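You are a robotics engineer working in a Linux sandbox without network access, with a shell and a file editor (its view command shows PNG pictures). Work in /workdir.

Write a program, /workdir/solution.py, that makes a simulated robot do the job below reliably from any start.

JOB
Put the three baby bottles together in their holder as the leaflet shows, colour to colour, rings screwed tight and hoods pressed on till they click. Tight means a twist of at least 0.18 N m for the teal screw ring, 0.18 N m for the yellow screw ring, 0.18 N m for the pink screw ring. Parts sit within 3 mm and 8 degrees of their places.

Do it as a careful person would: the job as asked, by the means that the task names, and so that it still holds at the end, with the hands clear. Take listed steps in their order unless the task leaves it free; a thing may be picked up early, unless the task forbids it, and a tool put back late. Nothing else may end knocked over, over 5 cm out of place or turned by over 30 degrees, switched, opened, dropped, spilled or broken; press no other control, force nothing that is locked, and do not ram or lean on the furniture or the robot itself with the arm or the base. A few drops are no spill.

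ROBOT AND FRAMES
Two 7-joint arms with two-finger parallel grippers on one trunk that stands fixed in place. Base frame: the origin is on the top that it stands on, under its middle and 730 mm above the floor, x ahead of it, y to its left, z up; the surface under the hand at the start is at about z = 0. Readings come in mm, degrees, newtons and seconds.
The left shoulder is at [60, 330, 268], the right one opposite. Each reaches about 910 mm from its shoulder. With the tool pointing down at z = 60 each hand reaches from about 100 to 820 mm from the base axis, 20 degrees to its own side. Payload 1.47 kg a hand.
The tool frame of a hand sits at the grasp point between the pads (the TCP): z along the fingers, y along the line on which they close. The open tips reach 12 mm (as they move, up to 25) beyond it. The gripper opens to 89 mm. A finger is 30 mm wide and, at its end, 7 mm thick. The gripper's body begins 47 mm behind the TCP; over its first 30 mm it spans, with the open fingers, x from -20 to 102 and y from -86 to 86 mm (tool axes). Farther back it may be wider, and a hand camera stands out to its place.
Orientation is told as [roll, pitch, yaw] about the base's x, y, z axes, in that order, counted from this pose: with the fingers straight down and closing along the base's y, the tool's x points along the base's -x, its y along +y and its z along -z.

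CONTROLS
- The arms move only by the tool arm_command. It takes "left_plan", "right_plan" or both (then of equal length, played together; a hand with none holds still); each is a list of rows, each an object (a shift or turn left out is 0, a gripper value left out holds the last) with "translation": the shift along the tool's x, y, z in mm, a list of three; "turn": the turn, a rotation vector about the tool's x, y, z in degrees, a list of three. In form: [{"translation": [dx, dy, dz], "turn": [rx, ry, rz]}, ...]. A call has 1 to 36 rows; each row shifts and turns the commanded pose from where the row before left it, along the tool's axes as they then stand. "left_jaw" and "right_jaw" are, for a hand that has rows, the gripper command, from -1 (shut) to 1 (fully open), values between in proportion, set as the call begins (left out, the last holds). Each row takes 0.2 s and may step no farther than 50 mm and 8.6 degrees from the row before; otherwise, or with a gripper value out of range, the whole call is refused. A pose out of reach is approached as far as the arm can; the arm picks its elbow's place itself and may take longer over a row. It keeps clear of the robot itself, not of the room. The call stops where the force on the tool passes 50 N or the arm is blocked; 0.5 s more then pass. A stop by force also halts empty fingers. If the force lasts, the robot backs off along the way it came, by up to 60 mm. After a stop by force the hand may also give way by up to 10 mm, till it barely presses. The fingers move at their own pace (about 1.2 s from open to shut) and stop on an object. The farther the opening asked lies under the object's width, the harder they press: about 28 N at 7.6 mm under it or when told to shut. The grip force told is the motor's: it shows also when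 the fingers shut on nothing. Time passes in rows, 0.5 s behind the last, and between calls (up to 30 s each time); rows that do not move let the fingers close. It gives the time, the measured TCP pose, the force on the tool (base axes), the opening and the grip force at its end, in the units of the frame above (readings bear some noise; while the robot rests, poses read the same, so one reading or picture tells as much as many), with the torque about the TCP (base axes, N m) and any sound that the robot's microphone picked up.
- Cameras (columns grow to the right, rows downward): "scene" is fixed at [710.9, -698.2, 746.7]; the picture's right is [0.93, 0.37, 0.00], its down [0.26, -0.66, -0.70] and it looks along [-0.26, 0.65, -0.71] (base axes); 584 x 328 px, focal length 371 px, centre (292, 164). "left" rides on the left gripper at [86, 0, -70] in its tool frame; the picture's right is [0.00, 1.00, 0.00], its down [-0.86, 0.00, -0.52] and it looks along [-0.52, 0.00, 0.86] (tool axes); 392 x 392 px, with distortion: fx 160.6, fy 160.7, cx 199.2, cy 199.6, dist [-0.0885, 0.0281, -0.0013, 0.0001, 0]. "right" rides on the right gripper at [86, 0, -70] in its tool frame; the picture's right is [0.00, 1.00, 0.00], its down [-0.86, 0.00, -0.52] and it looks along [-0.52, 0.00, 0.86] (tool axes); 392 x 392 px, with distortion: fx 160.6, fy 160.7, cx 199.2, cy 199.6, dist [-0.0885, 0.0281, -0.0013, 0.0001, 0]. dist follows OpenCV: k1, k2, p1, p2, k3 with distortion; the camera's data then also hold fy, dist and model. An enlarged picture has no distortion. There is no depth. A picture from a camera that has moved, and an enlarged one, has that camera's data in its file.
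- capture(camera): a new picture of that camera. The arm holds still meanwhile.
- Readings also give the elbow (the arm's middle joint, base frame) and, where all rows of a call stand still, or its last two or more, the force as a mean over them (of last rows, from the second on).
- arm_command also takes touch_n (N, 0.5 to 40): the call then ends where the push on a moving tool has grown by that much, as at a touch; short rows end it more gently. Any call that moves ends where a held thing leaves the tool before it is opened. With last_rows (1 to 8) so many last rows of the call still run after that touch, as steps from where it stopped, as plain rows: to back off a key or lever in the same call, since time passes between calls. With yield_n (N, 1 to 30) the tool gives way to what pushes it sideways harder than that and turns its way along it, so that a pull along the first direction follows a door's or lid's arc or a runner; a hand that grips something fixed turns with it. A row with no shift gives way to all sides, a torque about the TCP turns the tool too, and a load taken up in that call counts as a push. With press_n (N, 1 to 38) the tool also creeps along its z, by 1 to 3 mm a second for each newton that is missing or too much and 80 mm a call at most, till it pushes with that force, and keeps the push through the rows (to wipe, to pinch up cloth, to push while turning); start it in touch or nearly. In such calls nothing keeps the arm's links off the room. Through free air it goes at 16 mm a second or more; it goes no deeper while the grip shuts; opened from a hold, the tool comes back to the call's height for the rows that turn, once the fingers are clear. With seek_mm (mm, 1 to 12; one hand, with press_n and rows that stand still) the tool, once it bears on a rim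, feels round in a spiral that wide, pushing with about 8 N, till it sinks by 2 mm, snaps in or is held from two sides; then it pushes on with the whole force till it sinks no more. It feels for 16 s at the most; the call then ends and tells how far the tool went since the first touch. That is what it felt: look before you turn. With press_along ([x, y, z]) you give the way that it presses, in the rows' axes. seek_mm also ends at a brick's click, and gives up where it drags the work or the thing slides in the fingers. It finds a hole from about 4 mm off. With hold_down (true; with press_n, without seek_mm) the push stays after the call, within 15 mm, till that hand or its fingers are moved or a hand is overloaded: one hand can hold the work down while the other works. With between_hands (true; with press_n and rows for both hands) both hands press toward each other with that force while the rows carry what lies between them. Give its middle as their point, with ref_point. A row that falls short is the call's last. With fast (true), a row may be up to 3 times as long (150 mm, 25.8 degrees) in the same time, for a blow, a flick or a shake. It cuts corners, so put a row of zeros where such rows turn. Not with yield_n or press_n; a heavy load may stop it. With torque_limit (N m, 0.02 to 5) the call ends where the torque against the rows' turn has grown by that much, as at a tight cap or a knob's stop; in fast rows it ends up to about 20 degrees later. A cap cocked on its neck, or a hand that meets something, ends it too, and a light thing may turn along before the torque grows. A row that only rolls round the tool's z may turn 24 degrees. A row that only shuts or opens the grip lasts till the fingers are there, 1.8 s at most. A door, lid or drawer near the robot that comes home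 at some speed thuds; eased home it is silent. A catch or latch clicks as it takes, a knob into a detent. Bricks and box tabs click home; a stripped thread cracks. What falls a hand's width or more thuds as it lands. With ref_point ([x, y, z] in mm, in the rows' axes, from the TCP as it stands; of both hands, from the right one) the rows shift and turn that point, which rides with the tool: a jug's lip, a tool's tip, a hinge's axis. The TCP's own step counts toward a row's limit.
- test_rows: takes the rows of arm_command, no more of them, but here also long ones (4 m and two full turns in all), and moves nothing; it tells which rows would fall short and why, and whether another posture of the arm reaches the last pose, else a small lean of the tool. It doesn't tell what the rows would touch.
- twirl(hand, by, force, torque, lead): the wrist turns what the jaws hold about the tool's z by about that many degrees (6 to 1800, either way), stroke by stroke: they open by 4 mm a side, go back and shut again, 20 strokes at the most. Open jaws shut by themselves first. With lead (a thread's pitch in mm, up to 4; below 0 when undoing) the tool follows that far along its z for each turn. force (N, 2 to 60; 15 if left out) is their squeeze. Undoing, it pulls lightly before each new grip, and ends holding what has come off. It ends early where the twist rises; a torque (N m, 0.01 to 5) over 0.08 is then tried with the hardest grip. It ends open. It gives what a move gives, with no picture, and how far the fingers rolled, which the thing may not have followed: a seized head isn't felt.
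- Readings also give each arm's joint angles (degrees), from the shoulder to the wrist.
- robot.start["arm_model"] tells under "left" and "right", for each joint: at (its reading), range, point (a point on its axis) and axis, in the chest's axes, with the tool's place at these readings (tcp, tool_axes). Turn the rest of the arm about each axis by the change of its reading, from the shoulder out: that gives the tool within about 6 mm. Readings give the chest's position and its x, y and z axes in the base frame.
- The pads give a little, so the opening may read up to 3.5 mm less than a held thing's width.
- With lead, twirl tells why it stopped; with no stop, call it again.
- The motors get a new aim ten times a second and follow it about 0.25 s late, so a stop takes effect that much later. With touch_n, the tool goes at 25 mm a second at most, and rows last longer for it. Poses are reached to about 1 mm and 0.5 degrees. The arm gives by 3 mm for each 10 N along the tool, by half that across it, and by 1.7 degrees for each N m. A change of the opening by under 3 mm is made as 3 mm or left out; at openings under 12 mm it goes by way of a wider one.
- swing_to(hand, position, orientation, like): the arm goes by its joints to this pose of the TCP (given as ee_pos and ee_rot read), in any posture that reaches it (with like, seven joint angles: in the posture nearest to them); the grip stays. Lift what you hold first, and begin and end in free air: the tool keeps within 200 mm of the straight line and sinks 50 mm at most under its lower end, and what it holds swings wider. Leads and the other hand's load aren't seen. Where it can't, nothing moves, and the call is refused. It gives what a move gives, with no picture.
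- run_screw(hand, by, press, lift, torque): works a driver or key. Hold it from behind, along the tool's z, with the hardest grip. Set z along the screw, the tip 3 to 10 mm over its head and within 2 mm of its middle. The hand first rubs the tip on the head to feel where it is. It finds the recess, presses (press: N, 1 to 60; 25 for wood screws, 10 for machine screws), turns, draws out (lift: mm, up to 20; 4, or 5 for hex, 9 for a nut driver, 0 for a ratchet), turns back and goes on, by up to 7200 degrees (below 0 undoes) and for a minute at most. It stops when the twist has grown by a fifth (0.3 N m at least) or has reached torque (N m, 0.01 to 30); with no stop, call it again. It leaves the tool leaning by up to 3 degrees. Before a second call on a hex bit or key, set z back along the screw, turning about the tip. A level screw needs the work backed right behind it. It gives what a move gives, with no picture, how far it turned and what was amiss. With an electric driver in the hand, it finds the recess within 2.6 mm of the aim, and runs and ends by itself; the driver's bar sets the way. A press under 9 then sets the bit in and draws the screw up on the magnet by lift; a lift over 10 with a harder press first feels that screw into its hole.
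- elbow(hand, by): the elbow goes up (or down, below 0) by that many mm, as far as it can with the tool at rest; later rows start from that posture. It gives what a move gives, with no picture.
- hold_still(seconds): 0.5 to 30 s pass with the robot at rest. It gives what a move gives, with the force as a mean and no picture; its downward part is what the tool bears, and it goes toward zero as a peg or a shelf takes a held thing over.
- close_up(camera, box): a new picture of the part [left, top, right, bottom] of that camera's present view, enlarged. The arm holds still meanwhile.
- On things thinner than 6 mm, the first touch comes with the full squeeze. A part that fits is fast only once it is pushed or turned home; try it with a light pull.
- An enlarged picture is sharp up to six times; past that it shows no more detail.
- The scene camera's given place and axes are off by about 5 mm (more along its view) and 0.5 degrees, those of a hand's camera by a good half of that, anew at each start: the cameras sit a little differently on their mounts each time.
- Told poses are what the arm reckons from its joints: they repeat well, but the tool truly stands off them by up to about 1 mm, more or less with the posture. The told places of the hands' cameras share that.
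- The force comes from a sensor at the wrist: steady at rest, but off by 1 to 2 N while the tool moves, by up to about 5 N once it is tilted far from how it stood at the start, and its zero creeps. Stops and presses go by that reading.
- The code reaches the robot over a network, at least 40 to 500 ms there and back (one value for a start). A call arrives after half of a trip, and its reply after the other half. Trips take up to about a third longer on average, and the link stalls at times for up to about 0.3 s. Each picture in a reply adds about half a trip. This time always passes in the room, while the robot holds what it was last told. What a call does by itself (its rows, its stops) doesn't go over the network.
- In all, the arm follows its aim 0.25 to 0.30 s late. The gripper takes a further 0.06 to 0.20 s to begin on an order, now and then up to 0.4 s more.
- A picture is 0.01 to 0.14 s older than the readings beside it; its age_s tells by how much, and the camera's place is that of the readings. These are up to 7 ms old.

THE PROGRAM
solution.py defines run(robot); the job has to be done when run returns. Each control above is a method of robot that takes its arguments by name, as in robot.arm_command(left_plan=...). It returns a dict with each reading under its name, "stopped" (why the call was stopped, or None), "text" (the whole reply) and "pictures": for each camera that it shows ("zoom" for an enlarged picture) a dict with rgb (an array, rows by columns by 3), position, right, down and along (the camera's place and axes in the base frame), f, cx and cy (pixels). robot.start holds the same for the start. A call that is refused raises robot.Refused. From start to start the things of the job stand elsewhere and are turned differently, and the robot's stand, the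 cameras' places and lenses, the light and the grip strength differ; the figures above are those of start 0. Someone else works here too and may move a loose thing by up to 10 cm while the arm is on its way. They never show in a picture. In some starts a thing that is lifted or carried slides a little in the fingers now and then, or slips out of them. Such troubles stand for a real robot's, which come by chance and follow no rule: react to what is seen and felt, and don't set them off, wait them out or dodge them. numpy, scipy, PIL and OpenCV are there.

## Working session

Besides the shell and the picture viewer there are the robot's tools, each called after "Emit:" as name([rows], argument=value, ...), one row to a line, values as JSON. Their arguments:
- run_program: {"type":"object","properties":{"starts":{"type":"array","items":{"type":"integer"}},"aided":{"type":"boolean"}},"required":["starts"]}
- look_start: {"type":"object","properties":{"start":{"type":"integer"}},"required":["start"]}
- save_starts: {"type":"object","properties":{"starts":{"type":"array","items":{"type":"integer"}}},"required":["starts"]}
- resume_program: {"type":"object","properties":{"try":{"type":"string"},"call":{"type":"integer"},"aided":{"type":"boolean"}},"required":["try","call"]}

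Start 0 reads:
time_s: 0.0
left_ee_pos: [421.0, 416.6, 282.8]
left_ee_rot: [0.0, 0.0, 0.0]
left_wrist_force: [0.0, 0.0, 0.0]
left_moment: [0.0, 0.0, 0.0]
left_grip_width: 88.8
left_grasp_force: 0.1
left_joint angles: [-31.3, -21.6, 15.3, 128.5, 5.8, 72.4, 161.2]
left_elbow: [15.1, 287.0, 559.0]
right_ee_pos: [462.5, -7.8, 282.9]
right_ee_rot: [-0.1, -0.1, 0.0]
right_wrist_force: [0.0, 0.0, 0.0]
right_moment: [0.0, 0.0, 0.0]
right_grip_width: 88.8
right_grasp_force: 0.1
right_joint angles: [28.7, 7.4, 10.8, 99.1, -1.6, 73.6, -140.2]
right_elbow: [133.1, -278.9, 552.1]
chest position: [0.1, -0.0, 267.9]
chest axes: [[1.0, 0.0, 0.0], [0.0, 1.0, 0.0], [0.0, 0.0, 1.0]]
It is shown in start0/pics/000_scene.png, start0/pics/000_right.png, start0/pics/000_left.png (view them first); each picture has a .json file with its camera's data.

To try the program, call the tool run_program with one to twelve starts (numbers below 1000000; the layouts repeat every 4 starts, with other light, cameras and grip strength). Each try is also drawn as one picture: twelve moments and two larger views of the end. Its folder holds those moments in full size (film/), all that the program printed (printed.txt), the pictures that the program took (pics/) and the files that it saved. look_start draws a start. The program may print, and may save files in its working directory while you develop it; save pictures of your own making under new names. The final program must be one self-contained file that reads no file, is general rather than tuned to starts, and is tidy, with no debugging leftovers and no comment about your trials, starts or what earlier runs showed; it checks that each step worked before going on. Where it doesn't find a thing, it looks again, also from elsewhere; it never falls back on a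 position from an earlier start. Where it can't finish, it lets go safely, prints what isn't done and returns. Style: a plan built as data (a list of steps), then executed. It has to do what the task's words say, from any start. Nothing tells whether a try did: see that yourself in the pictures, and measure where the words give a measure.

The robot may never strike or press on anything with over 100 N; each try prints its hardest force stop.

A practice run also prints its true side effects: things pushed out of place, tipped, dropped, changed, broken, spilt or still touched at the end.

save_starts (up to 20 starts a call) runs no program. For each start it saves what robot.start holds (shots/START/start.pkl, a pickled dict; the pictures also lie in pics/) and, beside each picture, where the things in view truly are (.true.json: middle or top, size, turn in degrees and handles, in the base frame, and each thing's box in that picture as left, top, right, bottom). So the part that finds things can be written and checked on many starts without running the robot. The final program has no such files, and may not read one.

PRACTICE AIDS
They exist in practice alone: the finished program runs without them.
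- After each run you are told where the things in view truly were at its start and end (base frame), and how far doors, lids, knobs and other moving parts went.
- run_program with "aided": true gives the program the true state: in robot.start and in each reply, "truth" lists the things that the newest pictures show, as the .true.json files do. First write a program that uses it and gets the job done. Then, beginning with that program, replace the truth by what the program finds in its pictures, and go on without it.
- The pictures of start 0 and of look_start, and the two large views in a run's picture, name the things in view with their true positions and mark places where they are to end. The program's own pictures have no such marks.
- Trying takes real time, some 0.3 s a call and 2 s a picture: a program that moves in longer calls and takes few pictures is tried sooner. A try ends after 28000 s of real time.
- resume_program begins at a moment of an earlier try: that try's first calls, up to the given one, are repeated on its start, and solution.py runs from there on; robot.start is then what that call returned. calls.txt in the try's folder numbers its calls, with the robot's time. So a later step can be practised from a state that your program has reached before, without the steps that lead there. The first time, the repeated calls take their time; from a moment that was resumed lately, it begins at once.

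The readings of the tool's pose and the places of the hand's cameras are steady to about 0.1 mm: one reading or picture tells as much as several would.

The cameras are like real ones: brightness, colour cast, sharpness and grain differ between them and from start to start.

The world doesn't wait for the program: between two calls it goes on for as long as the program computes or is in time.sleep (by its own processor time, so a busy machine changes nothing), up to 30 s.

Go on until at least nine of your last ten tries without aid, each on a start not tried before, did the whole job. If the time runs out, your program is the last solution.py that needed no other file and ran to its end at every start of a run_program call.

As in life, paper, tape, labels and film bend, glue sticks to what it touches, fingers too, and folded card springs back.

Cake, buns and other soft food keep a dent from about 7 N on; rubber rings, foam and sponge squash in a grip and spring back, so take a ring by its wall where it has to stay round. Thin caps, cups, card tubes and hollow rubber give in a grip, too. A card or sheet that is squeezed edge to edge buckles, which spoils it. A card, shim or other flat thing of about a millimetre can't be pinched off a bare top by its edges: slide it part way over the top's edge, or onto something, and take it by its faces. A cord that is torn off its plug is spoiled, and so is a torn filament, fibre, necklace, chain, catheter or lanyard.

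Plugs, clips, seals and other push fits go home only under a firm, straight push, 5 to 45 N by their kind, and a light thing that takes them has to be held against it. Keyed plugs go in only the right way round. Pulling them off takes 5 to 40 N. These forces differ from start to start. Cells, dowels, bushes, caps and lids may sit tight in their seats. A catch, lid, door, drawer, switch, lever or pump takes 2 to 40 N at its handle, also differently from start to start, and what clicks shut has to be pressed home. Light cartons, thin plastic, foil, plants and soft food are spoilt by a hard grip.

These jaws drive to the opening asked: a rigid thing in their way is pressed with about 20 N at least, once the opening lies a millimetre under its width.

```bash
cd /workdir; ls -laR . | head -50; cat start0/pics/*.json; nproc; free -g; python3 -V; pip list 2>/dev/null
```

```text
.:
total 16
drwxr-xr-x  4 agent agent 4096 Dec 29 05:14 .
drwxr-xr-x 22 root  root  4096 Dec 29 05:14 ..
drwxr-xr-x  2 agent agent 4096 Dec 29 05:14 pics
drwxr-xr-x  3 agent agent 4096 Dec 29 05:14 start0

./pics:
total 8
drwxr-xr-x 2 agent agent 4096 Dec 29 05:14 .
drwxr-xr-x 4 agent agent 4096 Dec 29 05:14 ..

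./start0:
total 12
drwxr-xr-x 3 agent agent 4096 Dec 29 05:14 .
drwxr-xr-x 4 agent agent 4096 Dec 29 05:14 ..
drwxr-xr-x 2 agent agent 4096 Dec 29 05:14 pics

./start0/pics:
total 768
drwxr-xr-x 2 agent agent   4096 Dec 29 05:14 .
drwxr-xr-x 3 agent agent   4096 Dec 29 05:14 ..
-rw-r--r-- 1 agent agent    268 Jan  1  1970 000_left.json
-rw-r--r-- 1 agent agent 194638 Jan  1  1970 000_left.png
-rw-r--r-- 1 agent agent    268 Jan  1  1970 000_right.json
-rw-r--r-- 1 agent agent 228357 Jan  1  1970 000_right.png
-rw-r--r-- 1 agent agent    194 Jan  1  1970 000_scene.json
-rw-r--r-- 1 agent agent 339645 Jan  1  1970 000_scene.png
{"position": [335.6, 417.3, 351.9], "right": [0.0007, 1.0, 0.0004], "down": [0.8556, -0.0008, 0.5177], "along": [0.5177, 0.0, -0.8556], "f": 160.6, "cx": 199.2, "cy": 199.6, "fy": 160.7, "dist": [-0.0885, 0.0281, -0.0013, 0.0001, 0], "model": "radial", "age_s": 0.105}{"position": [376.7, -7.4, 352.0], "right": [0.0011, 1.0, -0.0017], "down": [0.8551, -0.0, 0.5185], "along": [0.5185, -0.0019, -0.855], "f": 160.6, "cx": 199.2, "cy": 199.6, "fy": 160.7, "dist": [-0.0885, 0.0281, -0.0013, 0.0001, 0], "model": "radial", "age_s": 0.097}{"position": [710.9, -698.2, 746.7], "right": [0.9302, 0.3671, 0.0], "down": [0.2618, -0.6633, -0.701], "along": [-0.2574, 0.6521, -0.7131], "f": 370.9, "cx": 292.0, "cy": 164.0, "age_s": 0.112}2
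               total        used        free      shared  buff/cache   available
Mem:               3           0           3           0           0           3
Swap:              0           0           0
Python 3.13.15
```

View /workdir/start0/pics/000_scene.png

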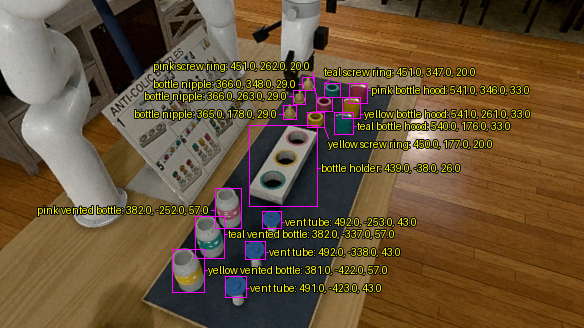

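View /workdir/start0/pics/000_right.png

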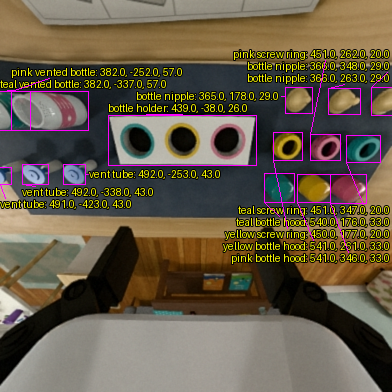

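View /workdir/start0/pics/000_left.png

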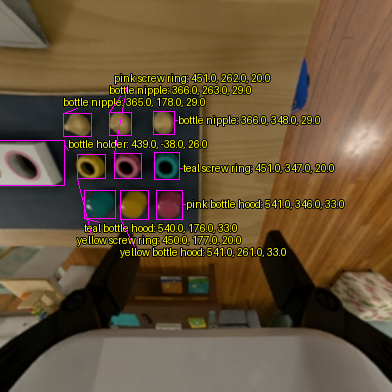

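Emit:
save_starts(starts=[0,1,2,3,4,5,6,7,8,9,10,11,12,13,14,15,16,17,18,19])

```text
shots/0: start.pkl, pics/000_scene.true.json, pics/000_right.true.json, pics/000_left.true.json
shots/1: start.pkl, pics/000_scene.true.json, pics/000_right.true.json, pics/000_left.true.json
shots/2: start.pkl, pics/000_scene.true.json, pics/000_right.true.json, pics/000_left.true.json
shots/3: start.pkl, pics/000_scene.true.json, pics/000_right.true.json, pics/000_left.true.json
shots/4: start.pkl, pics/000_scene.true.json, pics/000_right.true.json, pics/000_left.true.json
shots/5: start.pkl, pics/000_scene.true.json, pics/000_right.true.json, pics/000_left.true.json
shots/6: start.pkl, pics/000_scene.true.json, pics/000_right.true.json, pics/000_left.true.json
shots/7: start.pkl, pics/000_scene.true.json, pics/000_right.true.json, pics/000_left.true.json
shots/8: start.pkl, pics/000_scene.true.json, pics/000_right.true.json, pics/000_left.true.json
shots/9: start.pkl, pics/000_scene.true.json, pics/000_right.true.json, pics/000_left.true.json
shots/10: start.pkl, pics/000_scene.true.json, pics/000_right.true.json, pics/000_left.true.json
shots/11: start.pkl, pics/000_scene.true.json, pics/000_right.true.json, pics/000_left.true.json
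shots/12: start.pkl, pics/000_scene.true.json, pics/000_right.true.json, pics/000_left.true.json
shots/13: start.pkl, pics/000_scene.true.json, pics/000_right.true.json, pics/000_left.true.json
shots/14: start.pkl, pics/000_scene.true.json, pics/000_right.true.json, pics/000_left.true.json
shots/15: start.pkl, pics/000_scene.true.json, pics/000_right.true.json, pics/000_left.true.json
shots/16: start.pkl, pics/000_scene.true.json, pics/000_right.true.json, pics/000_left.true.json
shots/17: start.pkl, pics/000_scene.true.json, pics/000_right.true.json, pics/000_left.true.json
shots/18: start.pkl, pics/000_scene.true.json, pics/000_right.true.json, pics/000_left.true.json
shots/19: start.pkl, pics/000_scene.true.json, pics/000_right.true.json, pics/000_left.true.json
```

Emit:
look_start(start=1)

```text
time_s: 0.0
left_ee_pos: [407.7, 522.1, 286.7]
left_ee_rot: [0.0, 0.0, 0.0]
left_wrist_force: [0.0, 0.0, 0.0]
left_moment: [0.0, 0.0, 0.0]
left_grip_width: 88.9
left_grasp_force: 0.0
left_joint angles: [-55.7, -17.2, 23.6, 123.3, 7.1, 72.7, 144.8]
left_elbow: [54.1, 283.8, 562.1]
right_ee_pos: [461.9, 28.5, 347.4]
right_ee_rot: [0.0, 0.0, 0.0]
right_wrist_force: [0.0, 0.0, 0.0]
right_moment: [0.0, 0.0, 0.0]
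right_grip_width: 88.9
right_grasp_force: 0.1
right_joint angles: [36.5, 12.7, 6.2, 81.7, -1.4, 85.7, -137.4]
right_elbow: [149.1, -257.0, 542.1]
chest position: [0.1, 0.0, 267.8]
chest axes: [[1.0, 0.0, 0.0], [0.0, 1.0, 0.0], [0.0, 0.0, 1.0]]
pictures: runs/002_start1/pics/000_scene.png, runs/002_start1/pics/000_right.png, runs/002_start1/pics/000_left.png
```

```bash
cd /workdir; python3 -c "
import json
for t in json.load(open('shots/0/pics/000_scene.true.json')): print(t)
" ; cat shots/0/pics/000_scene.true.json | head -c 600; python3 -c "
import pickle
d=pickle.load(open('shots/0/start.pkl','rb'))
for k,v in d.items():
    if k!='pictures': print(k, v)
print({k:{kk:(vv if kk!='rgb' else vv.shape) for kk,vv in v.items()} for k,v in d['pictures'].items()})
"
python3 -c "
from PIL import Image
W=Image.new('RGB',(584*2,328*2))
for i in range(4):
    import pickle
    d=pickle.load(open(f'shots/{i}/start.pkl','rb'))
    W.paste(Image.fromarray(d['pictures']['scene']['rgb']),((i%2)*584,(i//2)*328))
W=W.resize((584*3,328*3),Image.LANCZOS);W.save('pics/four.png')
"; python3 -c "import cv2,scipy,numpy;print(cv2.__version__,scipy.__version__,numpy.__version__)"; python3 -c "import matplotlib"; which gcc
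```

```text
time_s
things
{"time_s": 0.0, "things": [{"name": "bottle holder", "centre": [439.0, -38.0, 26.0], "size": [260.0, 88.0, 34.0], "yaw": 90.0, "tilt": 0, "foot_top_z": [9.0, 43.0], "box": [249, 125, 317, 206]}, {"name": "teal vented bottle", "centre": [382.0, -337.0, 57.0], "size": [52.0, 52.0, 96.0], "yaw": 90.0, "tilt": 0, "foot_top_z": [9.0, 105.0], "box": [195, 216, 224, 258]}, {"name": "vent tube", "centre": [492.0, -253.0, 43.0], "size": [41.0, 41.0, 67.0], "yaw": 90.0, "tilt": 0, "foot_top_z": [9.0, 76.0], "box": [262, 211, 281, 228]}, {"name": "bottle nipple", "centre": [365.0, 178.0, 29.0], "size": [stopped None
text time_s: 0.0
left_ee_pos: [421.0, 416.6, 282.8]
left_ee_rot: [0.0, 0.0, 0.0]
left_wrist_force: [0.0, 0.0, 0.0]
left_moment: [0.0, 0.0, 0.0]
left_grip_width: 88.8
left_grasp_force: 0.1
left_joint angles: [-31.3, -21.6, 15.3, 128.5, 5.8, 72.4, 161.2]
left_elbow: [15.1, 287.0, 559.0]
right_ee_pos: [462.5, -7.8, 282.9]
right_ee_rot: [-0.1, -0.1, 0.0]
right_wrist_force: [0.0, 0.0, 0.0]
right_moment: [0.0, 0.0, 0.0]
right_grip_width: 88.8
right_grasp_force: 0.1
right_joint angles: [28.7, 7.4, 10.8, 99.1, -1.6, 73.6, -140.2]
right_elbow: [133.1, -278.9, 552.1]
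chest position: [0.1, -0.0, 267.9]
chest axes: [[1.0, 0.0, 0.0], [0.0, 1.0, 0.0], [0.0, 0.0, 1.0]]
time_s 0.0
left_ee_pos [421.0, 416.6, 282.8]
left_ee_rot [0.0, 0.0, 0.0]
left_wrist_force [0.0, 0.0, 0.0]
left_moment [0.0, 0.0, 0.0]
left_grip_width 88.8
left_grasp_force 0.1
left_joint angles [-31.3, -21.6, 15.3, 128.5, 5.8, 72.4, 161.2]
left_elbow [15.1, 287.0, 559.0]
right_ee_pos [462.5, -7.8, 282.9]
right_ee_rot [-0.1, -0.1, 0.0]
right_wrist_force [0.0, 0.0, 0.0]
right_moment [0.0, 0.0, 0.0]
right_grip_width 88.8
right_grasp_force 0.1
right_joint angles [28.7, 7.4, 10.8, 99.1, -1.6, 73.6, -140.2]
right_elbow [133.1, -278.9, 552.1]
chest position [0.1, -0.0, 267.9]
chest axes [[1.0, 0.0, 0.0], [0.0, 1.0, 0.0], [0.0, 0.0, 1.0]]
arm_model {'left': {'at': [-31.3, -21.61, 15.27, 128.53, 5.83, 72.41, 161.19], 'range': [[-175.0, 175.0], [-116.0, 118.0], [-175.0, 175.0], [-3.0, 181.0], [-175.0, 175.0], [-95.0, 178.0], [-175.0, 175.0]], 'point': [[60.0, 330.0, 0.0], [60.0, 330.0, 0.0], [-32.2, 273.9, 272.5], [15.2, 286.6, 291.1], [348.9, 392.0, 261.4], [348.9, 392.0, 261.4], [420.9, 416.5, 164.5]], 'axis': [[0.0, 0.0, -1.0], [-0.5196, 0.8544, 0.0], [0.3146, 0.1913, -0.9297], [-0.2919, 0.9515, 0.097], [-0.9026, -0.3076, 0.3012], [-0.3226, 0.9465, 0.0001], [-0.0009, -0.0004, 1.0]], 'slides': [False, False, False, False, False, False, False], 'tcp': [421.0, 416.6, 14.7], 'tool_axes': [[-1.0, -0.0001, -0.0009], [-0.0001, 1.0, 0.0004], [0.0009, 0.0004, -1.0]]}, 'right': {'at': [28.66, 7.38, 10.81, 99.13, -1.59, 73.62, -140.15], 'range': [[-175.0, 175.0], [-116.0, 118.0], [-175.0, 175.0], [-3.0, 181.0], [-175.0, 175.0], [-95.0, 178.0], [-175.0, 175.0]], 'point': [[60.0, -330.0, 0.0], [60.0, -330.0, 0.0], [93.0, -312.0, 290.6], [133.2, -278.8, 284.0], [403.7, -56.0, 261.8], [403.7, -56.0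, 261.8], [462.3, -7.5, 164.8]], 'axis': [[0.0, 0.0, 1.0], [-0.4796, 0.8775, 0.0], [0.1127, 0.0616, 0.9917], [-0.6342, 0.7728, 0.0241], [0.7373, 0.6139, -0.2819], [-0.6404, 0.768, -0.0025], [0.0017, -0.0018, -1.0]], 'slides': [False, False, False, False, False, False, False], 'tcp': [462.5, -7.8, 15.0], 'tool_axes': [[-1.0, 0.0004, -0.0017], [0.0004, 1.0, -0.0018], [0.0017, -0.0018, -1.0]]}}
{'scene': {'position': array([ 710.9, -698.2,  746.7]), 'right': array([0.9302, 0.3671, 0.    ]), 'down': array([ 0.2618, -0.6633, -0.701 ]), 'along': array([-0.2574,  0.6521, -0.7131]), 'f': 370.9, 'cx': 292.0, 'cy': 164.0, 'age_s': 0.112, 'rgb': (328, 584, 3)}, 'right': {'position': array([376.7,  -7.4, 352. ]), 'right': array([ 0.0011,  1.    , -0.0017]), 'down': array([ 0.8551, -0.    ,  0.5185]), 'along': array([ 0.5185, -0.0019, -0.855 ]), 'f': 160.6, 'cx': 199.2, 'cy': 199.6, 'fy': 160.7, 'dist': array([-0.0885,  0.0281, -0.0013,  0.0001,  0.    ]), 'model': 'radial', 'age_s': 0.097, 'rgb': (392, 392, 3)}, 'left': {'position': array([335.6, 417.3, 351.9]), 'right': array([7.e-04, 1.e+00, 4.e-04]), 'down': array([ 8.556e-01, -8.000e-04,  5.177e-01]), 'along': array([ 0.5177,  0.    , -0.8556]), 'f': 160.6, 'cx': 199.2, 'cy': 199.6, 'fy': 160.7, 'dist': array([-0.0885,  0.0281, -0.0013,  0.0001,  0.    ]), 'model': 'radial', 'age_s': 0.105, 'rgb': (392, 392, 3)}}
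4.12.0 1.16.1 2.3.5Traceback (most recent call last):
  File "<string>", line 1, in <module>
    import matplotlib
ModuleNotFoundError: No module named 'matplotlib'
which: no gcc in (/usr/local/sbin:/usr/local/bin:/usr/sbin:/usr/bin:/sbin:/bin)
```

View /workdir/pics/four.png

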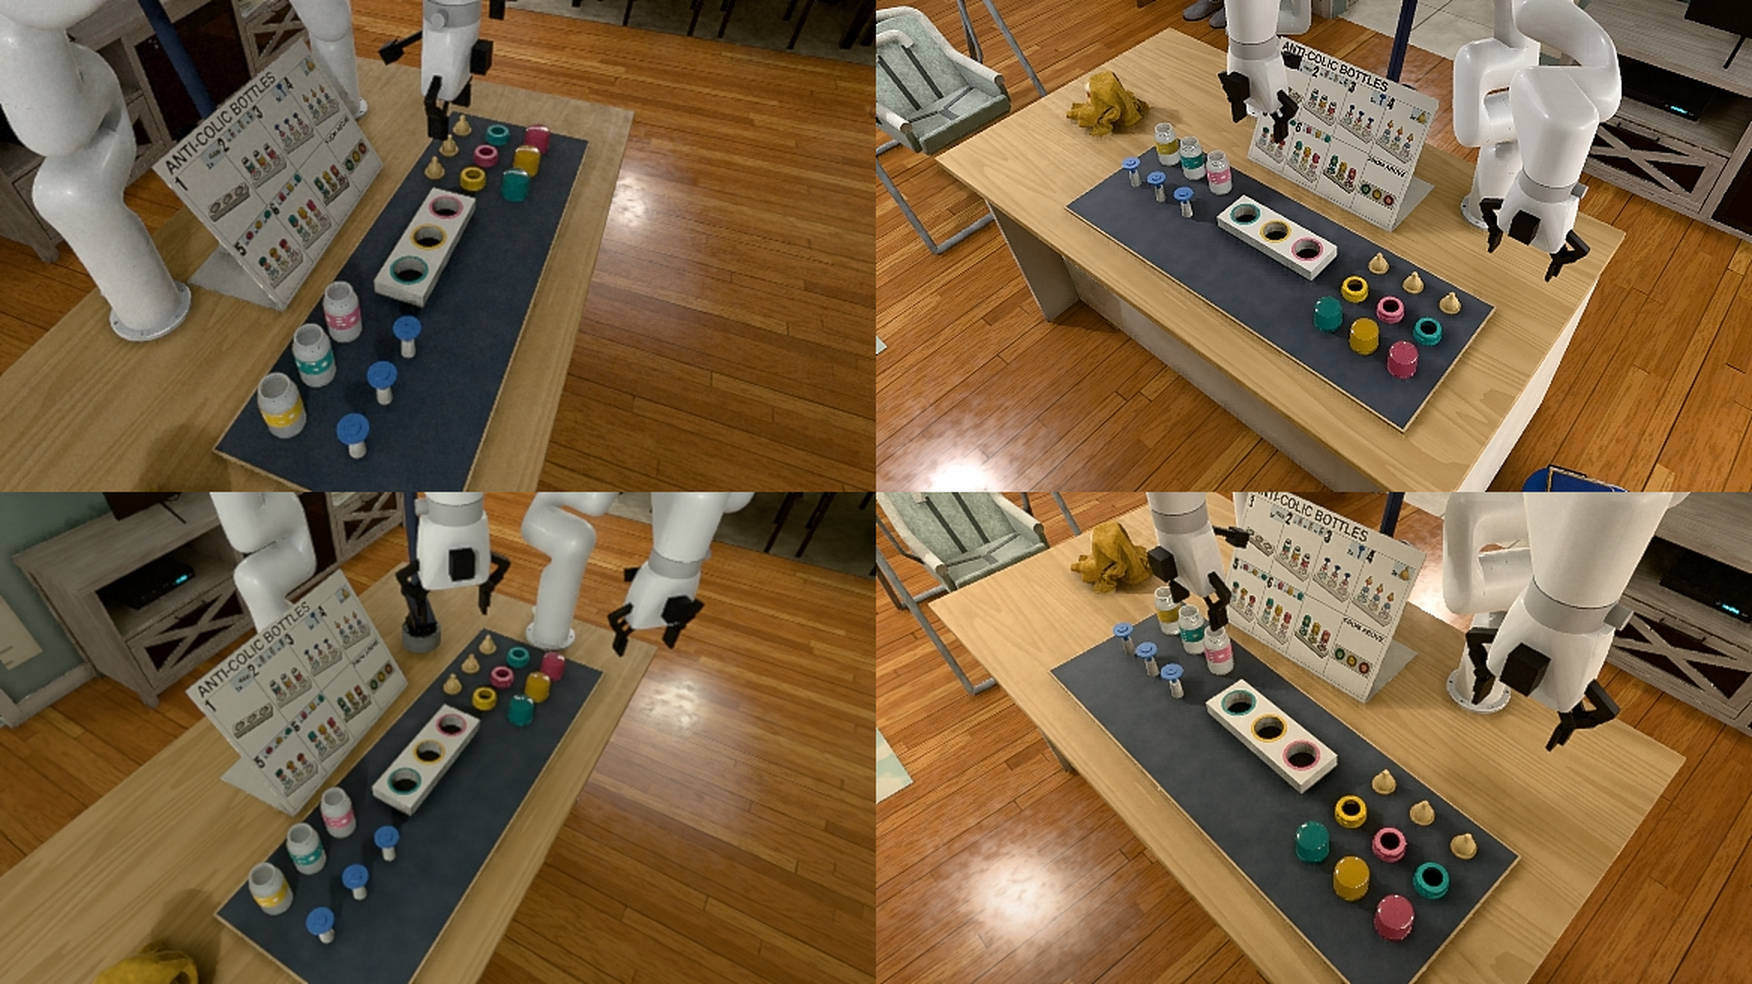

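```bash
cd /workdir; python3 -c "
import json,pickle
for s in range(8):
    print('start',s)
    d=pickle.load(open(f'shots/{s}/start.pkl','rb'))
    print(d['left_ee_pos'],d['left_ee_rot'],d['right_ee_pos'],d['right_ee_rot'],d['chest position'],d['pictures']['scene']['position'],d['pictures']['scene']['f'],d['pictures']['left']['f'],d['pictures']['left']['dist'])
    for t in json.load(open(f'shots/{s}/pics/000_scene.true.json'))['things']:
        if s<4 or 'holder' in t['name']: print('  ',{k:v for k,v in t.items() if k!='box'})
"
```

```text
start 0
[421.0, 416.6, 282.8] [0.0, 0.0, 0.0] [462.5, -7.8, 282.9] [-0.1, -0.1, 0.0] [0.1, -0.0, 267.9] [ 710.9 -698.2  746.7] 370.9 160.6 [-0.0885  0.0281 -0.0013  0.0001  0.    ]
   {'name': 'bottle holder', 'centre': [439.0, -38.0, 26.0], 'size': [260.0, 88.0, 34.0], 'yaw': 90.0, 'tilt': 0, 'foot_top_z': [9.0, 43.0]}
   {'name': 'teal vented bottle', 'centre': [382.0, -337.0, 57.0], 'size': [52.0, 52.0, 96.0], 'yaw': 90.0, 'tilt': 0, 'foot_top_z': [9.0, 105.0]}
   {'name': 'vent tube', 'centre': [492.0, -253.0, 43.0], 'size': [41.0, 41.0, 67.0], 'yaw': 90.0, 'tilt': 0, 'foot_top_z': [9.0, 76.0]}
   {'name': 'bottle nipple', 'centre': [365.0, 178.0, 29.0], 'size': [41.0, 41.0, 39.0], 'yaw': 90.0, 'tilt': 0, 'foot_top_z': [9.0, 48.0]}
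   {'name': 'yellow vented bottle', 'centre': [381.0, -422.0, 57.0], 'size': [52.0, 52.0, 96.0], 'yaw': 90.0, 'tilt': 0, 'foot_top_z': [9.0, 105.0]}
   {'name': 'vent tube', 'centre': [492.0, -338.0, 43.0], 'size': [41.0, 41.0, 67.0], 'yaw': 90.0, 'tilt': 0, 'foot_top_z': [9.0, 76.0]}
   {'name': 'bottle nipple', 'centre': [366.0, 263.0, 29.0], 'size': [41.0, 41.0, 39.0], 'yaw': 90.0, 'tilt': 0, 'foot_top_z': [9.0, 48.0]}
   {'name': 'pink vented bottle', 'centre': [382.0, -252.0, 57.0], 'size': [52.0, 52.0, 96.0], 'yaw': 90.0, 'tilt': 0, 'foot_top_z': [9.0, 105.0]}
   {'name': 'vent tube', 'centre': [491.0, -423.0, 43.0], 'size': [41.0, 41.0, 67.0], 'yaw': 90.0, 'tilt': 0, 'foot_top_z': [9.0, 76.0]}
   {'name': 'bottle nipple', 'centre': [366.0, 348.0, 29.0], 'size': [41.0, 41.0, 39.0], 'yaw': 90.0, 'tilt': 0, 'foot_top_z': [9.0, 48.0]}
   {'name': 'teal screw ring', 'centre': [451.0, 347.0, 20.0], 'size': [53.0, 53.0, 21.0], 'yaw': 0.0, 'tilt': 0, 'foot_top_z': [9.0, 30.0]}
   {'name': 'teal bottle hood', 'centre': [540.0, 176.0, 33.0], 'size': [54.0, 54.0, 48.0], 'yaw': 0.0, 'tilt': 0, 'foot_top_z': [9.0, 57.0]}
   {'name': 'yellow screw ring', 'centre': [450.0, 177.0, 20.0], 'size': [53.0, 53.0, 21.0], 'yaw': 0.0, 'tilt': 0, 'foot_top_z': [9.0, 30.0]}
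   {'name': 'yellow bottle hood', 'centre': [541.0, 261.0, 33.0], 'size': [54.0, 54.0, 48.0], 'yaw': 0.0, 'tilt': 0, 'foot_top_z': [9.0, 57.0]}
   {'name': 'pink screw ring', 'centre': [451.0, 262.0, 20.0], 'size': [53.0, 53.0, 21.0], 'yaw': 0.0, 'tilt': 0, 'foot_top_z': [9.0, 30.0]}
   {'name': 'pink bottle hood', 'centre': [541.0, 346.0, 33.0], 'size': [54.0, 54.0, 48.0], 'yaw': 0.0, 'tilt': 0, 'foot_top_z': [9.0, 57.0]}
start 1
[407.7, 522.1, 286.7] [0.0, 0.0, 0.0] [461.9, 28.5, 347.4] [0.0, 0.0, 0.0] [0.1, 0.0, 267.8] [1152.6  710.4 1068.3] 450.6 160.6 [-0.0885  0.0281 -0.0013  0.0001  0.    ]
   {'name': 'bottle holder', 'centre': [431.0, 17.0, 26.0], 'size': [260.0, 88.0, 34.0], 'yaw': 91.0, 'tilt': 0, 'foot_top_z': [9.0, 43.0]}
   {'name': 'teal vented bottle', 'centre': [379.0, -283.0, 57.0], 'size': [52.0, 52.0, 96.0], 'yaw': 91.0, 'tilt': 0, 'foot_top_z': [9.0, 105.0]}
   {'name': 'vent tube', 'centre': [489.0, -197.0, 43.0], 'size': [41.0, 41.0, 67.0], 'yaw': 91.0, 'tilt': 0, 'foot_top_z': [9.0, 76.0]}
   {'name': 'bottle nipple', 'centre': [354.0, 232.0, 29.0], 'size': [41.0, 41.0, 39.0], 'yaw': 91.0, 'tilt': 0, 'foot_top_z': [9.0, 48.0]}
   {'name': 'yellow vented bottle', 'centre': [380.0, -368.0, 57.0], 'size': [52.0, 52.0, 96.0], 'yaw': 91.0, 'tilt': 0, 'foot_top_z': [9.0, 105.0]}
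   {'name': 'vent tube', 'centre': [489.0, -282.0, 43.0], 'size': [41.0, 41.0, 67.0], 'yaw': 91.0, 'tilt': 0, 'foot_top_z': [9.0, 76.0]}
   {'name': 'bottle nipple', 'centre': [353.0, 317.0, 29.0], 'size': [41.0, 41.0, 39.0], 'yaw': 91.0, 'tilt': 0, 'foot_top_z': [9.0, 48.0]}
   {'name': 'pink vented bottle', 'centre': [379.0, -198.0, 57.0], 'size': [52.0, 52.0, 96.0], 'yaw': 91.0, 'tilt': 0, 'foot_top_z': [9.0, 105.0]}
   {'name': 'vent tube', 'centre': [490.0, -367.0, 43.0], 'size': [41.0, 41.0, 67.0], 'yaw': 91.0, 'tilt': 0, 'foot_top_z': [9.0, 76.0]}
   {'name': 'bottle nipple', 'centre': [352.0, 402.0, 29.0], 'size': [41.0, 41.0, 39.0], 'yaw': 91.0, 'tilt': 0, 'foot_top_z': [9.0, 48.0]}
   {'name': 'teal screw ring', 'centre': [437.0, 402.0, 20.0], 'size': [53.0, 53.0, 21.0], 'yaw': 1.0, 'tilt': 0, 'foot_top_z': [9.0, 30.0]}
   {'name': 'teal bottle hood', 'centre': [529.0, 233.0, 33.0], 'size': [54.0, 54.0, 48.0], 'yaw': 1.0, 'tilt': 0, 'foot_top_z': [9.0, 57.0]}
   {'name': 'yellow screw ring', 'centre': [439.0, 232.0, 20.0], 'size': [53.0, 53.0, 21.0], 'yaw': 1.0, 'tilt': 0, 'foot_top_z': [9.0, 30.0]}
   {'name': 'yellow bottle hood', 'centre': [528.0, 318.0, 33.0], 'size': [54.0, 54.0, 48.0], 'yaw': 1.0, 'tilt': 0, 'foot_top_z': [9.0, 57.0]}
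   {'name': 'pink screw ring', 'centre': [438.0, 317.0, 20.0], 'size': [53.0, 53.0, 21.0], 'yaw': 1.0, 'tilt': 0, 'foot_top_z': [9.0, 30.0]}
   {'name': 'pink bottle hood', 'centre': [527.0, 403.0, 33.0], 'size': [54.0, 54.0, 48.0], 'yaw': 1.0, 'tilt': 0, 'foot_top_z': [9.0, 57.0]}
start 2
[422.4, 327.1, 259.0] [0.0, 0.0, 0.0] [390.9, -17.3, 366.2] [-0.1, -0.1, 0.2] [0.1, -0.0, 268.0] [1049.1 -185.4  838.9] 339.4 160.6 [-0.0885  0.0281 -0.0013  0.0001  0.    ]
   {'name': 'bottle holder', 'centre': [404.0, -66.0, 26.0], 'size': [260.0, 88.0, 34.0], 'yaw': 135.0, 'tilt': 0, 'foot_top_z': [9.0, 43.0]}
   {'name': 'teal vented bottle', 'centre': [577.0, -317.0, 57.0], 'size': [52.0, 52.0, 96.0], 'yaw': 135.0, 'tilt': 0, 'foot_top_z': [9.0, 105.0]}
   {'name': 'vent tube', 'centre': [595.0, -179.0, 43.0], 'size': [41.0, 41.0, 67.0], 'yaw': 135.0, 'tilt': 0, 'foot_top_z': [9.0, 76.0]}
   {'name': 'bottle nipple', 'centre': [200.0, 34.0, 29.0], 'size': [41.0, 41.0, 39.0], 'yaw': 135.0, 'tilt': 0, 'foot_top_z': [9.0, 48.0]}
   {'name': 'yellow vented bottle', 'centre': [637.0, -377.0, 57.0], 'size': [52.0, 52.0, 96.0], 'yaw': 135.0, 'tilt': 0, 'foot_top_z': [9.0, 105.0]}
   {'name': 'vent tube', 'centre': [655.0, -240.0, 43.0], 'size': [41.0, 41.0, 67.0], 'yaw': 135.0, 'tilt': 0, 'foot_top_z': [9.0, 76.0]}
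   {'name': 'bottle nipple', 'centre': [140.0, 94.0, 29.0], 'size': [41.0, 41.0, 39.0], 'yaw': 135.0, 'tilt': 0, 'foot_top_z': [9.0, 48.0]}
   {'name': 'pink vented bottle', 'centre': [517.0, -257.0, 57.0], 'size': [52.0, 52.0, 96.0], 'yaw': 135.0, 'tilt': 0, 'foot_top_z': [9.0, 105.0]}
   {'name': 'vent tube', 'centre': [715.0, -300.0, 43.0], 'size': [41.0, 41.0, 67.0], 'yaw': 135.0, 'tilt': 0, 'foot_top_z': [9.0, 76.0]}
   {'name': 'bottle nipple', 'centre': [80.0, 154.0, 29.0], 'size': [41.0, 41.0, 39.0], 'yaw': 135.0, 'tilt': 0, 'foot_top_z': [9.0, 48.0]}
   {'name': 'teal screw ring', 'centre': [140.0, 214.0, 20.0], 'size': [53.0, 53.0, 21.0], 'yaw': 45.0, 'tilt': 0, 'foot_top_z': [9.0, 30.0]}
   {'name': 'teal bottle hood', 'centre': [324.0, 157.0, 33.0], 'size': [54.0, 54.0, 48.0], 'yaw': 45.0, 'tilt': 0, 'foot_top_z': [9.0, 57.0]}
   {'name': 'yellow screw ring', 'centre': [260.0, 94.0, 20.0], 'size': [53.0, 53.0, 21.0], 'yaw': 45.0, 'tilt': 0, 'foot_top_z': [9.0, 30.0]}
   {'name': 'yellow bottle hood', 'centre': [264.0, 217.0, 33.0], 'size': [54.0, 54.0, 48.0], 'yaw': 45.0, 'tilt': 0, 'foot_top_z': [9.0, 57.0]}
   {'name': 'pink screw ring', 'centre': [200.0, 154.0, 20.0], 'size': [53.0, 53.0, 21.0], 'yaw': 45.0, 'tilt': 0, 'foot_top_z': [9.0, 30.0]}
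   {'name': 'pink bottle hood', 'centre': [204.0, 278.0, 33.0], 'size': [54.0, 54.0, 48.0], 'yaw': 45.0, 'tilt': 0, 'foot_top_z': [9.0, 57.0]}
start 3
[383.2, 513.0, 346.5] [-0.1, 0.0, -0.2] [462.4, 8.4, 259.6] [0.0, 0.0, 0.0] [0.0, -0.1, 268.0] [845.7 647.3 825.2] 369.6 160.6 [-0.0885  0.0281 -0.0013  0.0001  0.    ]
   {'name': 'bottle holder', 'centre': [443.0, 129.0, 26.0], 'size': [260.0, 88.0, 34.0], 'yaw': 89.0, 'tilt': 0, 'foot_top_z': [9.0, 43.0]}
   {'name': 'teal vented bottle', 'centre': [383.0, -170.0, 57.0], 'size': [52.0, 52.0, 96.0], 'yaw': 89.0, 'tilt': 0, 'foot_top_z': [9.0, 105.0]}
   {'name': 'vent tube', 'centre': [494.0, -87.0, 43.0], 'size': [41.0, 41.0, 67.0], 'yaw': 89.0, 'tilt': 0, 'foot_top_z': [9.0, 76.0]}
   {'name': 'bottle nipple', 'centre': [371.0, 345.0, 29.0], 'size': [41.0, 41.0, 39.0], 'yaw': 89.0, 'tilt': 0, 'foot_top_z': [9.0, 48.0]}
   {'name': 'yellow vented bottle', 'centre': [382.0, -255.0, 57.0], 'size': [52.0, 52.0, 96.0], 'yaw': 89.0, 'tilt': 0, 'foot_top_z': [9.0, 105.0]}
   {'name': 'vent tube', 'centre': [493.0, -172.0, 43.0], 'size': [41.0, 41.0, 67.0], 'yaw': 89.0, 'tilt': 0, 'foot_top_z': [9.0, 76.0]}
   {'name': 'bottle nipple', 'centre': [373.0, 430.0, 29.0], 'size': [41.0, 41.0, 39.0], 'yaw': 89.0, 'tilt': 0, 'foot_top_z': [9.0, 48.0]}
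   {'name': 'pink vented bottle', 'centre': [384.0, -85.0, 57.0], 'size': [52.0, 52.0, 96.0], 'yaw': 89.0, 'tilt': 0, 'foot_top_z': [9.0, 105.0]}
   {'name': 'vent tube', 'centre': [492.0, -257.0, 43.0], 'size': [41.0, 41.0, 67.0], 'yaw': 89.0, 'tilt': 0, 'foot_top_z': [9.0, 76.0]}
   {'name': 'bottle nipple', 'centre': [374.0, 515.0, 29.0], 'size': [41.0, 41.0, 39.0], 'yaw': 89.0, 'tilt': 0, 'foot_top_z': [9.0, 48.0]}
   {'name': 'teal screw ring', 'centre': [459.0, 514.0, 20.0], 'size': [53.0, 53.0, 21.0], 'yaw': -1.0, 'tilt': 0, 'foot_top_z': [9.0, 30.0]}
   {'name': 'teal bottle hood', 'centre': [546.0, 343.0, 33.0], 'size': [54.0, 54.0, 48.0], 'yaw': -1.0, 'tilt': 0, 'foot_top_z': [9.0, 57.0]}
   {'name': 'yellow screw ring', 'centre': [456.0, 344.0, 20.0], 'size': [53.0, 53.0, 21.0], 'yaw': -1.0, 'tilt': 0, 'foot_top_z': [9.0, 30.0]}
   {'name': 'yellow bottle hood', 'centre': [548.0, 428.0, 33.0], 'size': [54.0, 54.0, 48.0], 'yaw': -1.0, 'tilt': 0, 'foot_top_z': [9.0, 57.0]}
   {'name': 'pink screw ring', 'centre': [458.0, 429.0, 20.0], 'size': [53.0, 53.0, 21.0], 'yaw': -1.0, 'tilt': 0, 'foot_top_z': [9.0, 30.0]}
   {'name': 'pink bottle hood', 'centre': [549.0, 513.0, 33.0], 'size': [54.0, 54.0, 48.0], 'yaw': -1.0, 'tilt': 0, 'foot_top_z': [9.0, 57.0]}
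start 4
[415.4, 477.2, 349.0] [0.0, 0.0, 0.0] [462.1, 24.1, 328.1] [0.0, -0.1, -0.1] [-0.0, 0.2, 267.8] [1082.1 -934.6  824.9] 450.6 160.6 [-0.0885  0.0281 -0.0013  0.0001  0.    ]
   {'name': 'bottle holder', 'centre': [439.0, -38.0, 26.0], 'size': [260.0, 88.0, 34.0], 'yaw': 90.0, 'tilt': 0, 'foot_top_z': [9.0, 43.0]}
start 5
[371.7, 521.9, 306.2] [0.0, 0.0, 0.0] [388.2, 53.6, 322.5] [0.0, 0.0, 0.0] [-0.1, -0.0, 268.0] [1235.  -817.9 1407.2] 450.6 160.6 [-0.0885  0.0281 -0.0013  0.0001  0.    ]
   {'name': 'bottle holder', 'centre': [431.0, 17.0, 26.0], 'size': [260.0, 88.0, 34.0], 'yaw': 91.0, 'tilt': 0, 'foot_top_z': [9.0, 43.0]}
start 6
[373.8, 272.1, 346.7] [0.1, 0.1, -0.1] [462.8, -4.7, 334.7] [0.0, 0.0, 0.0] [-0.0, 0.1, 267.9] [1179.3  -63.7  689.7] 409.6 160.6 [-0.0885  0.0281 -0.0013  0.0001  0.    ]
   {'name': 'bottle holder', 'centre': [404.0, -66.0, 26.0], 'size': [260.0, 88.0, 34.0], 'yaw': 135.0, 'tilt': 0, 'foot_top_z': [9.0, 43.0]}
start 7
[434.5, 470.9, 312.6] [0.0, 0.1, 0.0] [386.8, 58.7, 296.9] [0.1, 0.1, 0.0] [-0.1, -0.2, 267.9] [952.3 754.9 624.2] 395.7 160.6 [-0.0885  0.0281 -0.0013  0.0001  0.    ]
   {'name': 'bottle holder', 'centre': [443.0, 129.0, 26.0], 'size': [260.0, 88.0, 34.0], 'yaw': 89.0, 'tilt': 0, 'foot_top_z': [9.0, 43.0]}
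```

```bash
cd /workdir; cat > solution.py <<'EOF'
import numpy as np
from PIL import Image
def run(robot):
    print(robot.start.get("truth"))
    boxes = {"leaf":[240,10,400,170], "l1":[250,20,330,100], "l2":[310,40,390,120],"l3":[245,70,325,150],"l4":[300,85,380,165],
      "bot":[150,70,250,170],"hold":[220,115,320,215],"parts":[280,160,400,280]}
    for k,b in boxes.items():
        r = robot.close_up(camera="scene", box=b)
        p = r["pictures"]["zoom"]
        print(k, p["rgb"].shape, {a:b for a,b in p.items() if a!="rgb"})
        Image.fromarray(p["rgb"]).save(f"z_{k}.png")
    print(r["text"])
EOF
```

```text
(no output)
```

Emit:
run_program(starts=[1], aided=true)

```text
start 1: the program ran to its end; ended at 6 s after 8 calls; force stops 0; side effects: none; picture: runs/003_start1/film.png
truly, at the start (base frame, mm): bottle holder middle [431.0, 17.0, 26.0], turned 91.0 degrees; teal vented bottle middle [379.0, -283.0, 57.0], turned 91.0 degrees; vent tube middle [489.0, -197.0, 43.0], turned 91.0 degrees; bottle nipple middle [354.0, 232.0, 29.0], turned 91.0 degrees; yellow vented bottle middle [380.0, -368.0, 57.0], turned 91.0 degrees; vent tube middle [489.0, -282.0, 43.0], turned 91.0 degrees; bottle nipple middle [353.0, 317.0, 29.0], turned 91.0 degrees; pink vented bottle middle [379.0, -198.0, 57.0], turned 91.0 degrees; vent tube middle [490.0, -367.0, 43.0], turned 91.0 degrees; bottle nipple middle [352.0, 402.0, 29.0], turned 91.0 degrees; teal screw ring middle [437.0, 402.0, 20.0], turned 1.0 degrees; teal bottle hood middle [529.0, 233.0, 33.0], turned 1.0 degrees; yellow screw ring middle [439.0, 232.0, 20.0], turned 1.0 degrees; yellow bottle hood middle [528.0, 318.0, 33.0], turned 1.0 degrees; pink screw ring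 middle [438.0, 317.0, 20.0], turned 1.0 degrees; pink bottle hood middle [527.0, 403.0, 33.0], turned 1.0 degrees
truly, at the end (base frame, mm): bottle holder middle [431.0, 17.0, 26.0], turned 91.0 degrees; teal vented bottle middle [379.0, -283.0, 57.0], turned 91.0 degrees; vent tube middle [489.0, -197.0, 43.0], turned 91.0 degrees; bottle nipple middle [354.0, 232.0, 29.0], turned 91.0 degrees; yellow vented bottle middle [380.0, -368.0, 57.0], turned 91.0 degrees; vent tube middle [489.0, -282.0, 43.0], turned 91.0 degrees; bottle nipple middle [353.0, 317.0, 29.0], turned 91.0 degrees; pink vented bottle middle [379.0, -198.0, 57.0], turned 91.0 degrees; vent tube middle [490.0, -367.0, 43.0], turned 91.0 degrees; bottle nipple middle [352.0, 402.0, 29.0], turned 91.0 degrees; teal screw ring middle [437.0, 402.0, 20.0], turned 1.0 degrees; teal bottle hood middle [529.0, 233.0, 33.0], turned 1.0 degrees; yellow screw ring middle [439.0, 232.0, 20.0], turned 1.0 degrees; yellow bottle hood middle [528.0, 318.0, 33.0], turned 1.0 degrees; pink screw ring middle [438.0, 317.0, 20.0], turned 1.0 degrees; pink bottle hood middle [527.0, 403.0, 33.0], turned 1.0 degrees
[9.0, 30.0]}, {'name': 'yellow bottle hood', 'centre': [528.0, 318.0, 33.0], 'size': [54.0, 54.0, 48.0], 'yaw': 1.0, 'tilt': 0, 'foot_top_z': [9.0, 57.0]}, {'name': 'pink screw ring', 'centre': [438.0, 317.0, 20.0], 'size': [53.0, 53.0, 21.0], 'yaw': 1.0, 'tilt': 0, 'foot_top_z': [9.0, 30.0]}, {'name': 'pink bottle hood', 'centre': [527.0, 403.0, 33.0], 'size': [54.0, 54.0, 48.0], 'yaw': 1.0, 'tilt': 0, 'foot_top_z': [9.0, 57.0]}]
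leaf (328, 584, 3) {'position': array([1152.6,  710.4, 1068.3]), 'right': array([-0.6159,  0.7878,  0.    ]), 'down': array([ 0.5759,  0.4503, -0.6823]), 'along': array([-0.5375, -0.4203, -0.7311]), 'f': 923.7, 'cx': 234.6, 'cy': 315.7, 'age_s': 0.086}
l1 (328, 584, 3) {'position': array([1152.6,  710.4, 1068.3]), 'right': array([-0.6159,  0.7878,  0.    ]), 'down': array([ 0.5759,  0.4503, -0.6823]), 'along': array([-0.5375, -0.4203, -0.7311]), 'f': 1847.4, 'cx': 300.2, 'cy': 590.4, 'age_s': 0.106}
l2 (328, 584, 3) {'position': array([1152.6,  710.4, 1068.3]), 'right': array([-0.6159,  0.7878,  0.    ]), 'down': array([ 0.5759,  0.4503, -0.6823]), 'along': array([-0.5375, -0.4203, -0.7311]), 'f': 1847.4, 'cx': 54.2, 'cy': 508.4, 'age_s': 0.103}
l3 (328, 584, 3) {'position': array([1152.6,  710.4, 1068.3]), 'right': array([-0.6159,  0.7878,  0.    ]), 'down': array([ 0.5759,  0.4503, -0.6823]), 'along': array([-0.5375, -0.4203, -0.7311]), 'f': 1847.4, 'cx': 320.7, 'cy': 385.4, 'age_s': 0.087}
l4 (328, 584, 3) {'position': array([1152.6,  710.4, 1068.3]), 'right': array([-0.6159,  0.7878,  0.    ]), 'down': array([ 0.5759,  0.4503, -0.6823]), 'along': array([-0.5375, -0.4203, -0.7311]), 'f': 1847.4, 'cx': 95.2, 'cy': 323.9, 'age_s': 0.097}
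bot (328, 584, 3) {'position': array([1152.6,  710.4, 1068.3]), 'right': array([-0.6159,  0.7878,  0.    ]), 'down': array([ 0.5759,  0.4503, -0.6823]), 'along': array([-0.5375, -0.4203, -0.7311]), 'f': 1477.9, 'cx': 593.8, 'cy': 308.3, 'age_s': 0.083}
hold (328, 584, 3) {'position': array([1152.6,  710.4, 1068.3]), 'right': array([-0.6159,  0.7878,  0.    ]), 'down': array([ 0.5759,  0.4503, -0.6823]), 'along': array([-0.5375, -0.4203, -0.7311]), 'f': 1477.9, 'cx': 364.2, 'cy': 160.7, 'age_s': 0.093}
parts (328, 584, 3) {'position': array([1152.6,  710.4, 1068.3]), 'right': array([-0.6159,  0.7878,  0.    ]), 'down': array([ 0.5759,  0.4503, -0.6823]), 'along': array([-0.5375, -0.4203, -0.7311]), 'f': 1231.6, 'cx': 160.8, 'cy': 10.9, 'age_s': 0.08}
2.73 times; it has an f, cx and cy of its own
```

```bash
cd /workdir; ls -R runs/003_start1 | head -60; cat runs/003_start1/calls.txt; cat > montage.py <<'EOF'
import sys
from PIL import Image
def montage(files, out, cols=2, scale=1.0):
    ims=[Image.open(f).convert('RGB') for f in files]
    w=max(i.width for i in ims); h=max(i.height for i in ims)
    rows=(len(ims)+cols-1)//cols
    W=Image.new('RGB',(w*cols,h*rows))
    for k,i in enumerate(ims): W.paste(i,((k%cols)*w,(k//cols)*h))
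    if scale!=1: W=W.resize((int(W.width*scale),int(W.height*scale)),Image.LANCZOS)
    W.save(out)
if __name__=="__main__":
    montage(sys.argv[4:], sys.argv[1], int(sys.argv[2]), float(sys.argv[3]))
EOF
cd runs/003_start1; python3 ../../montage.py ../../pics/m.png 2 1.5 z_l1.png z_l2.png z_l3.png z_l4.png;  python3 ../../montage.py ../../pics/m2.png 2 1.5 z_leaf.png z_bot.png z_hold.png z_parts.png
```

```text
runs/003_start1:
calls.txt
film
film.png
pics
printed.txt
solution.py
z_bot.png
z_hold.png
z_l1.png
z_l2.png
z_l3.png
z_l4.png
z_leaf.png
z_parts.png

runs/003_start1/film:
00_0s.png
01_0s.png
02_0s.png
03_6s.png
04_6s.png
05_6s.png
06_6s.png
07_6s.png
08_6s.png
09_6s.png
10_6s.png
11_6s.png

runs/003_start1/pics:
000_left.json
000_left.png
000_right.json
000_right.png
000_scene.json
000_scene.png
001_zoom.json
001_zoom.png
002_zoom.json
002_zoom.png
003_zoom.json
003_zoom.png
004_zoom.json
004_zoom.png
005_zoom.json
005_zoom.png
006_zoom.json
006_zoom.png
007_zoom.json
007_zoom.png
008_zoom.json
008_zoom.png
1 0.2 s close_up
2 1.0 s close_up
3 1.8 s close_up
4 2.5 s close_up
5 3.3 s close_up
6 4.0 s close_up
7 4.8 s close_up
8 5.5 s close_up
```

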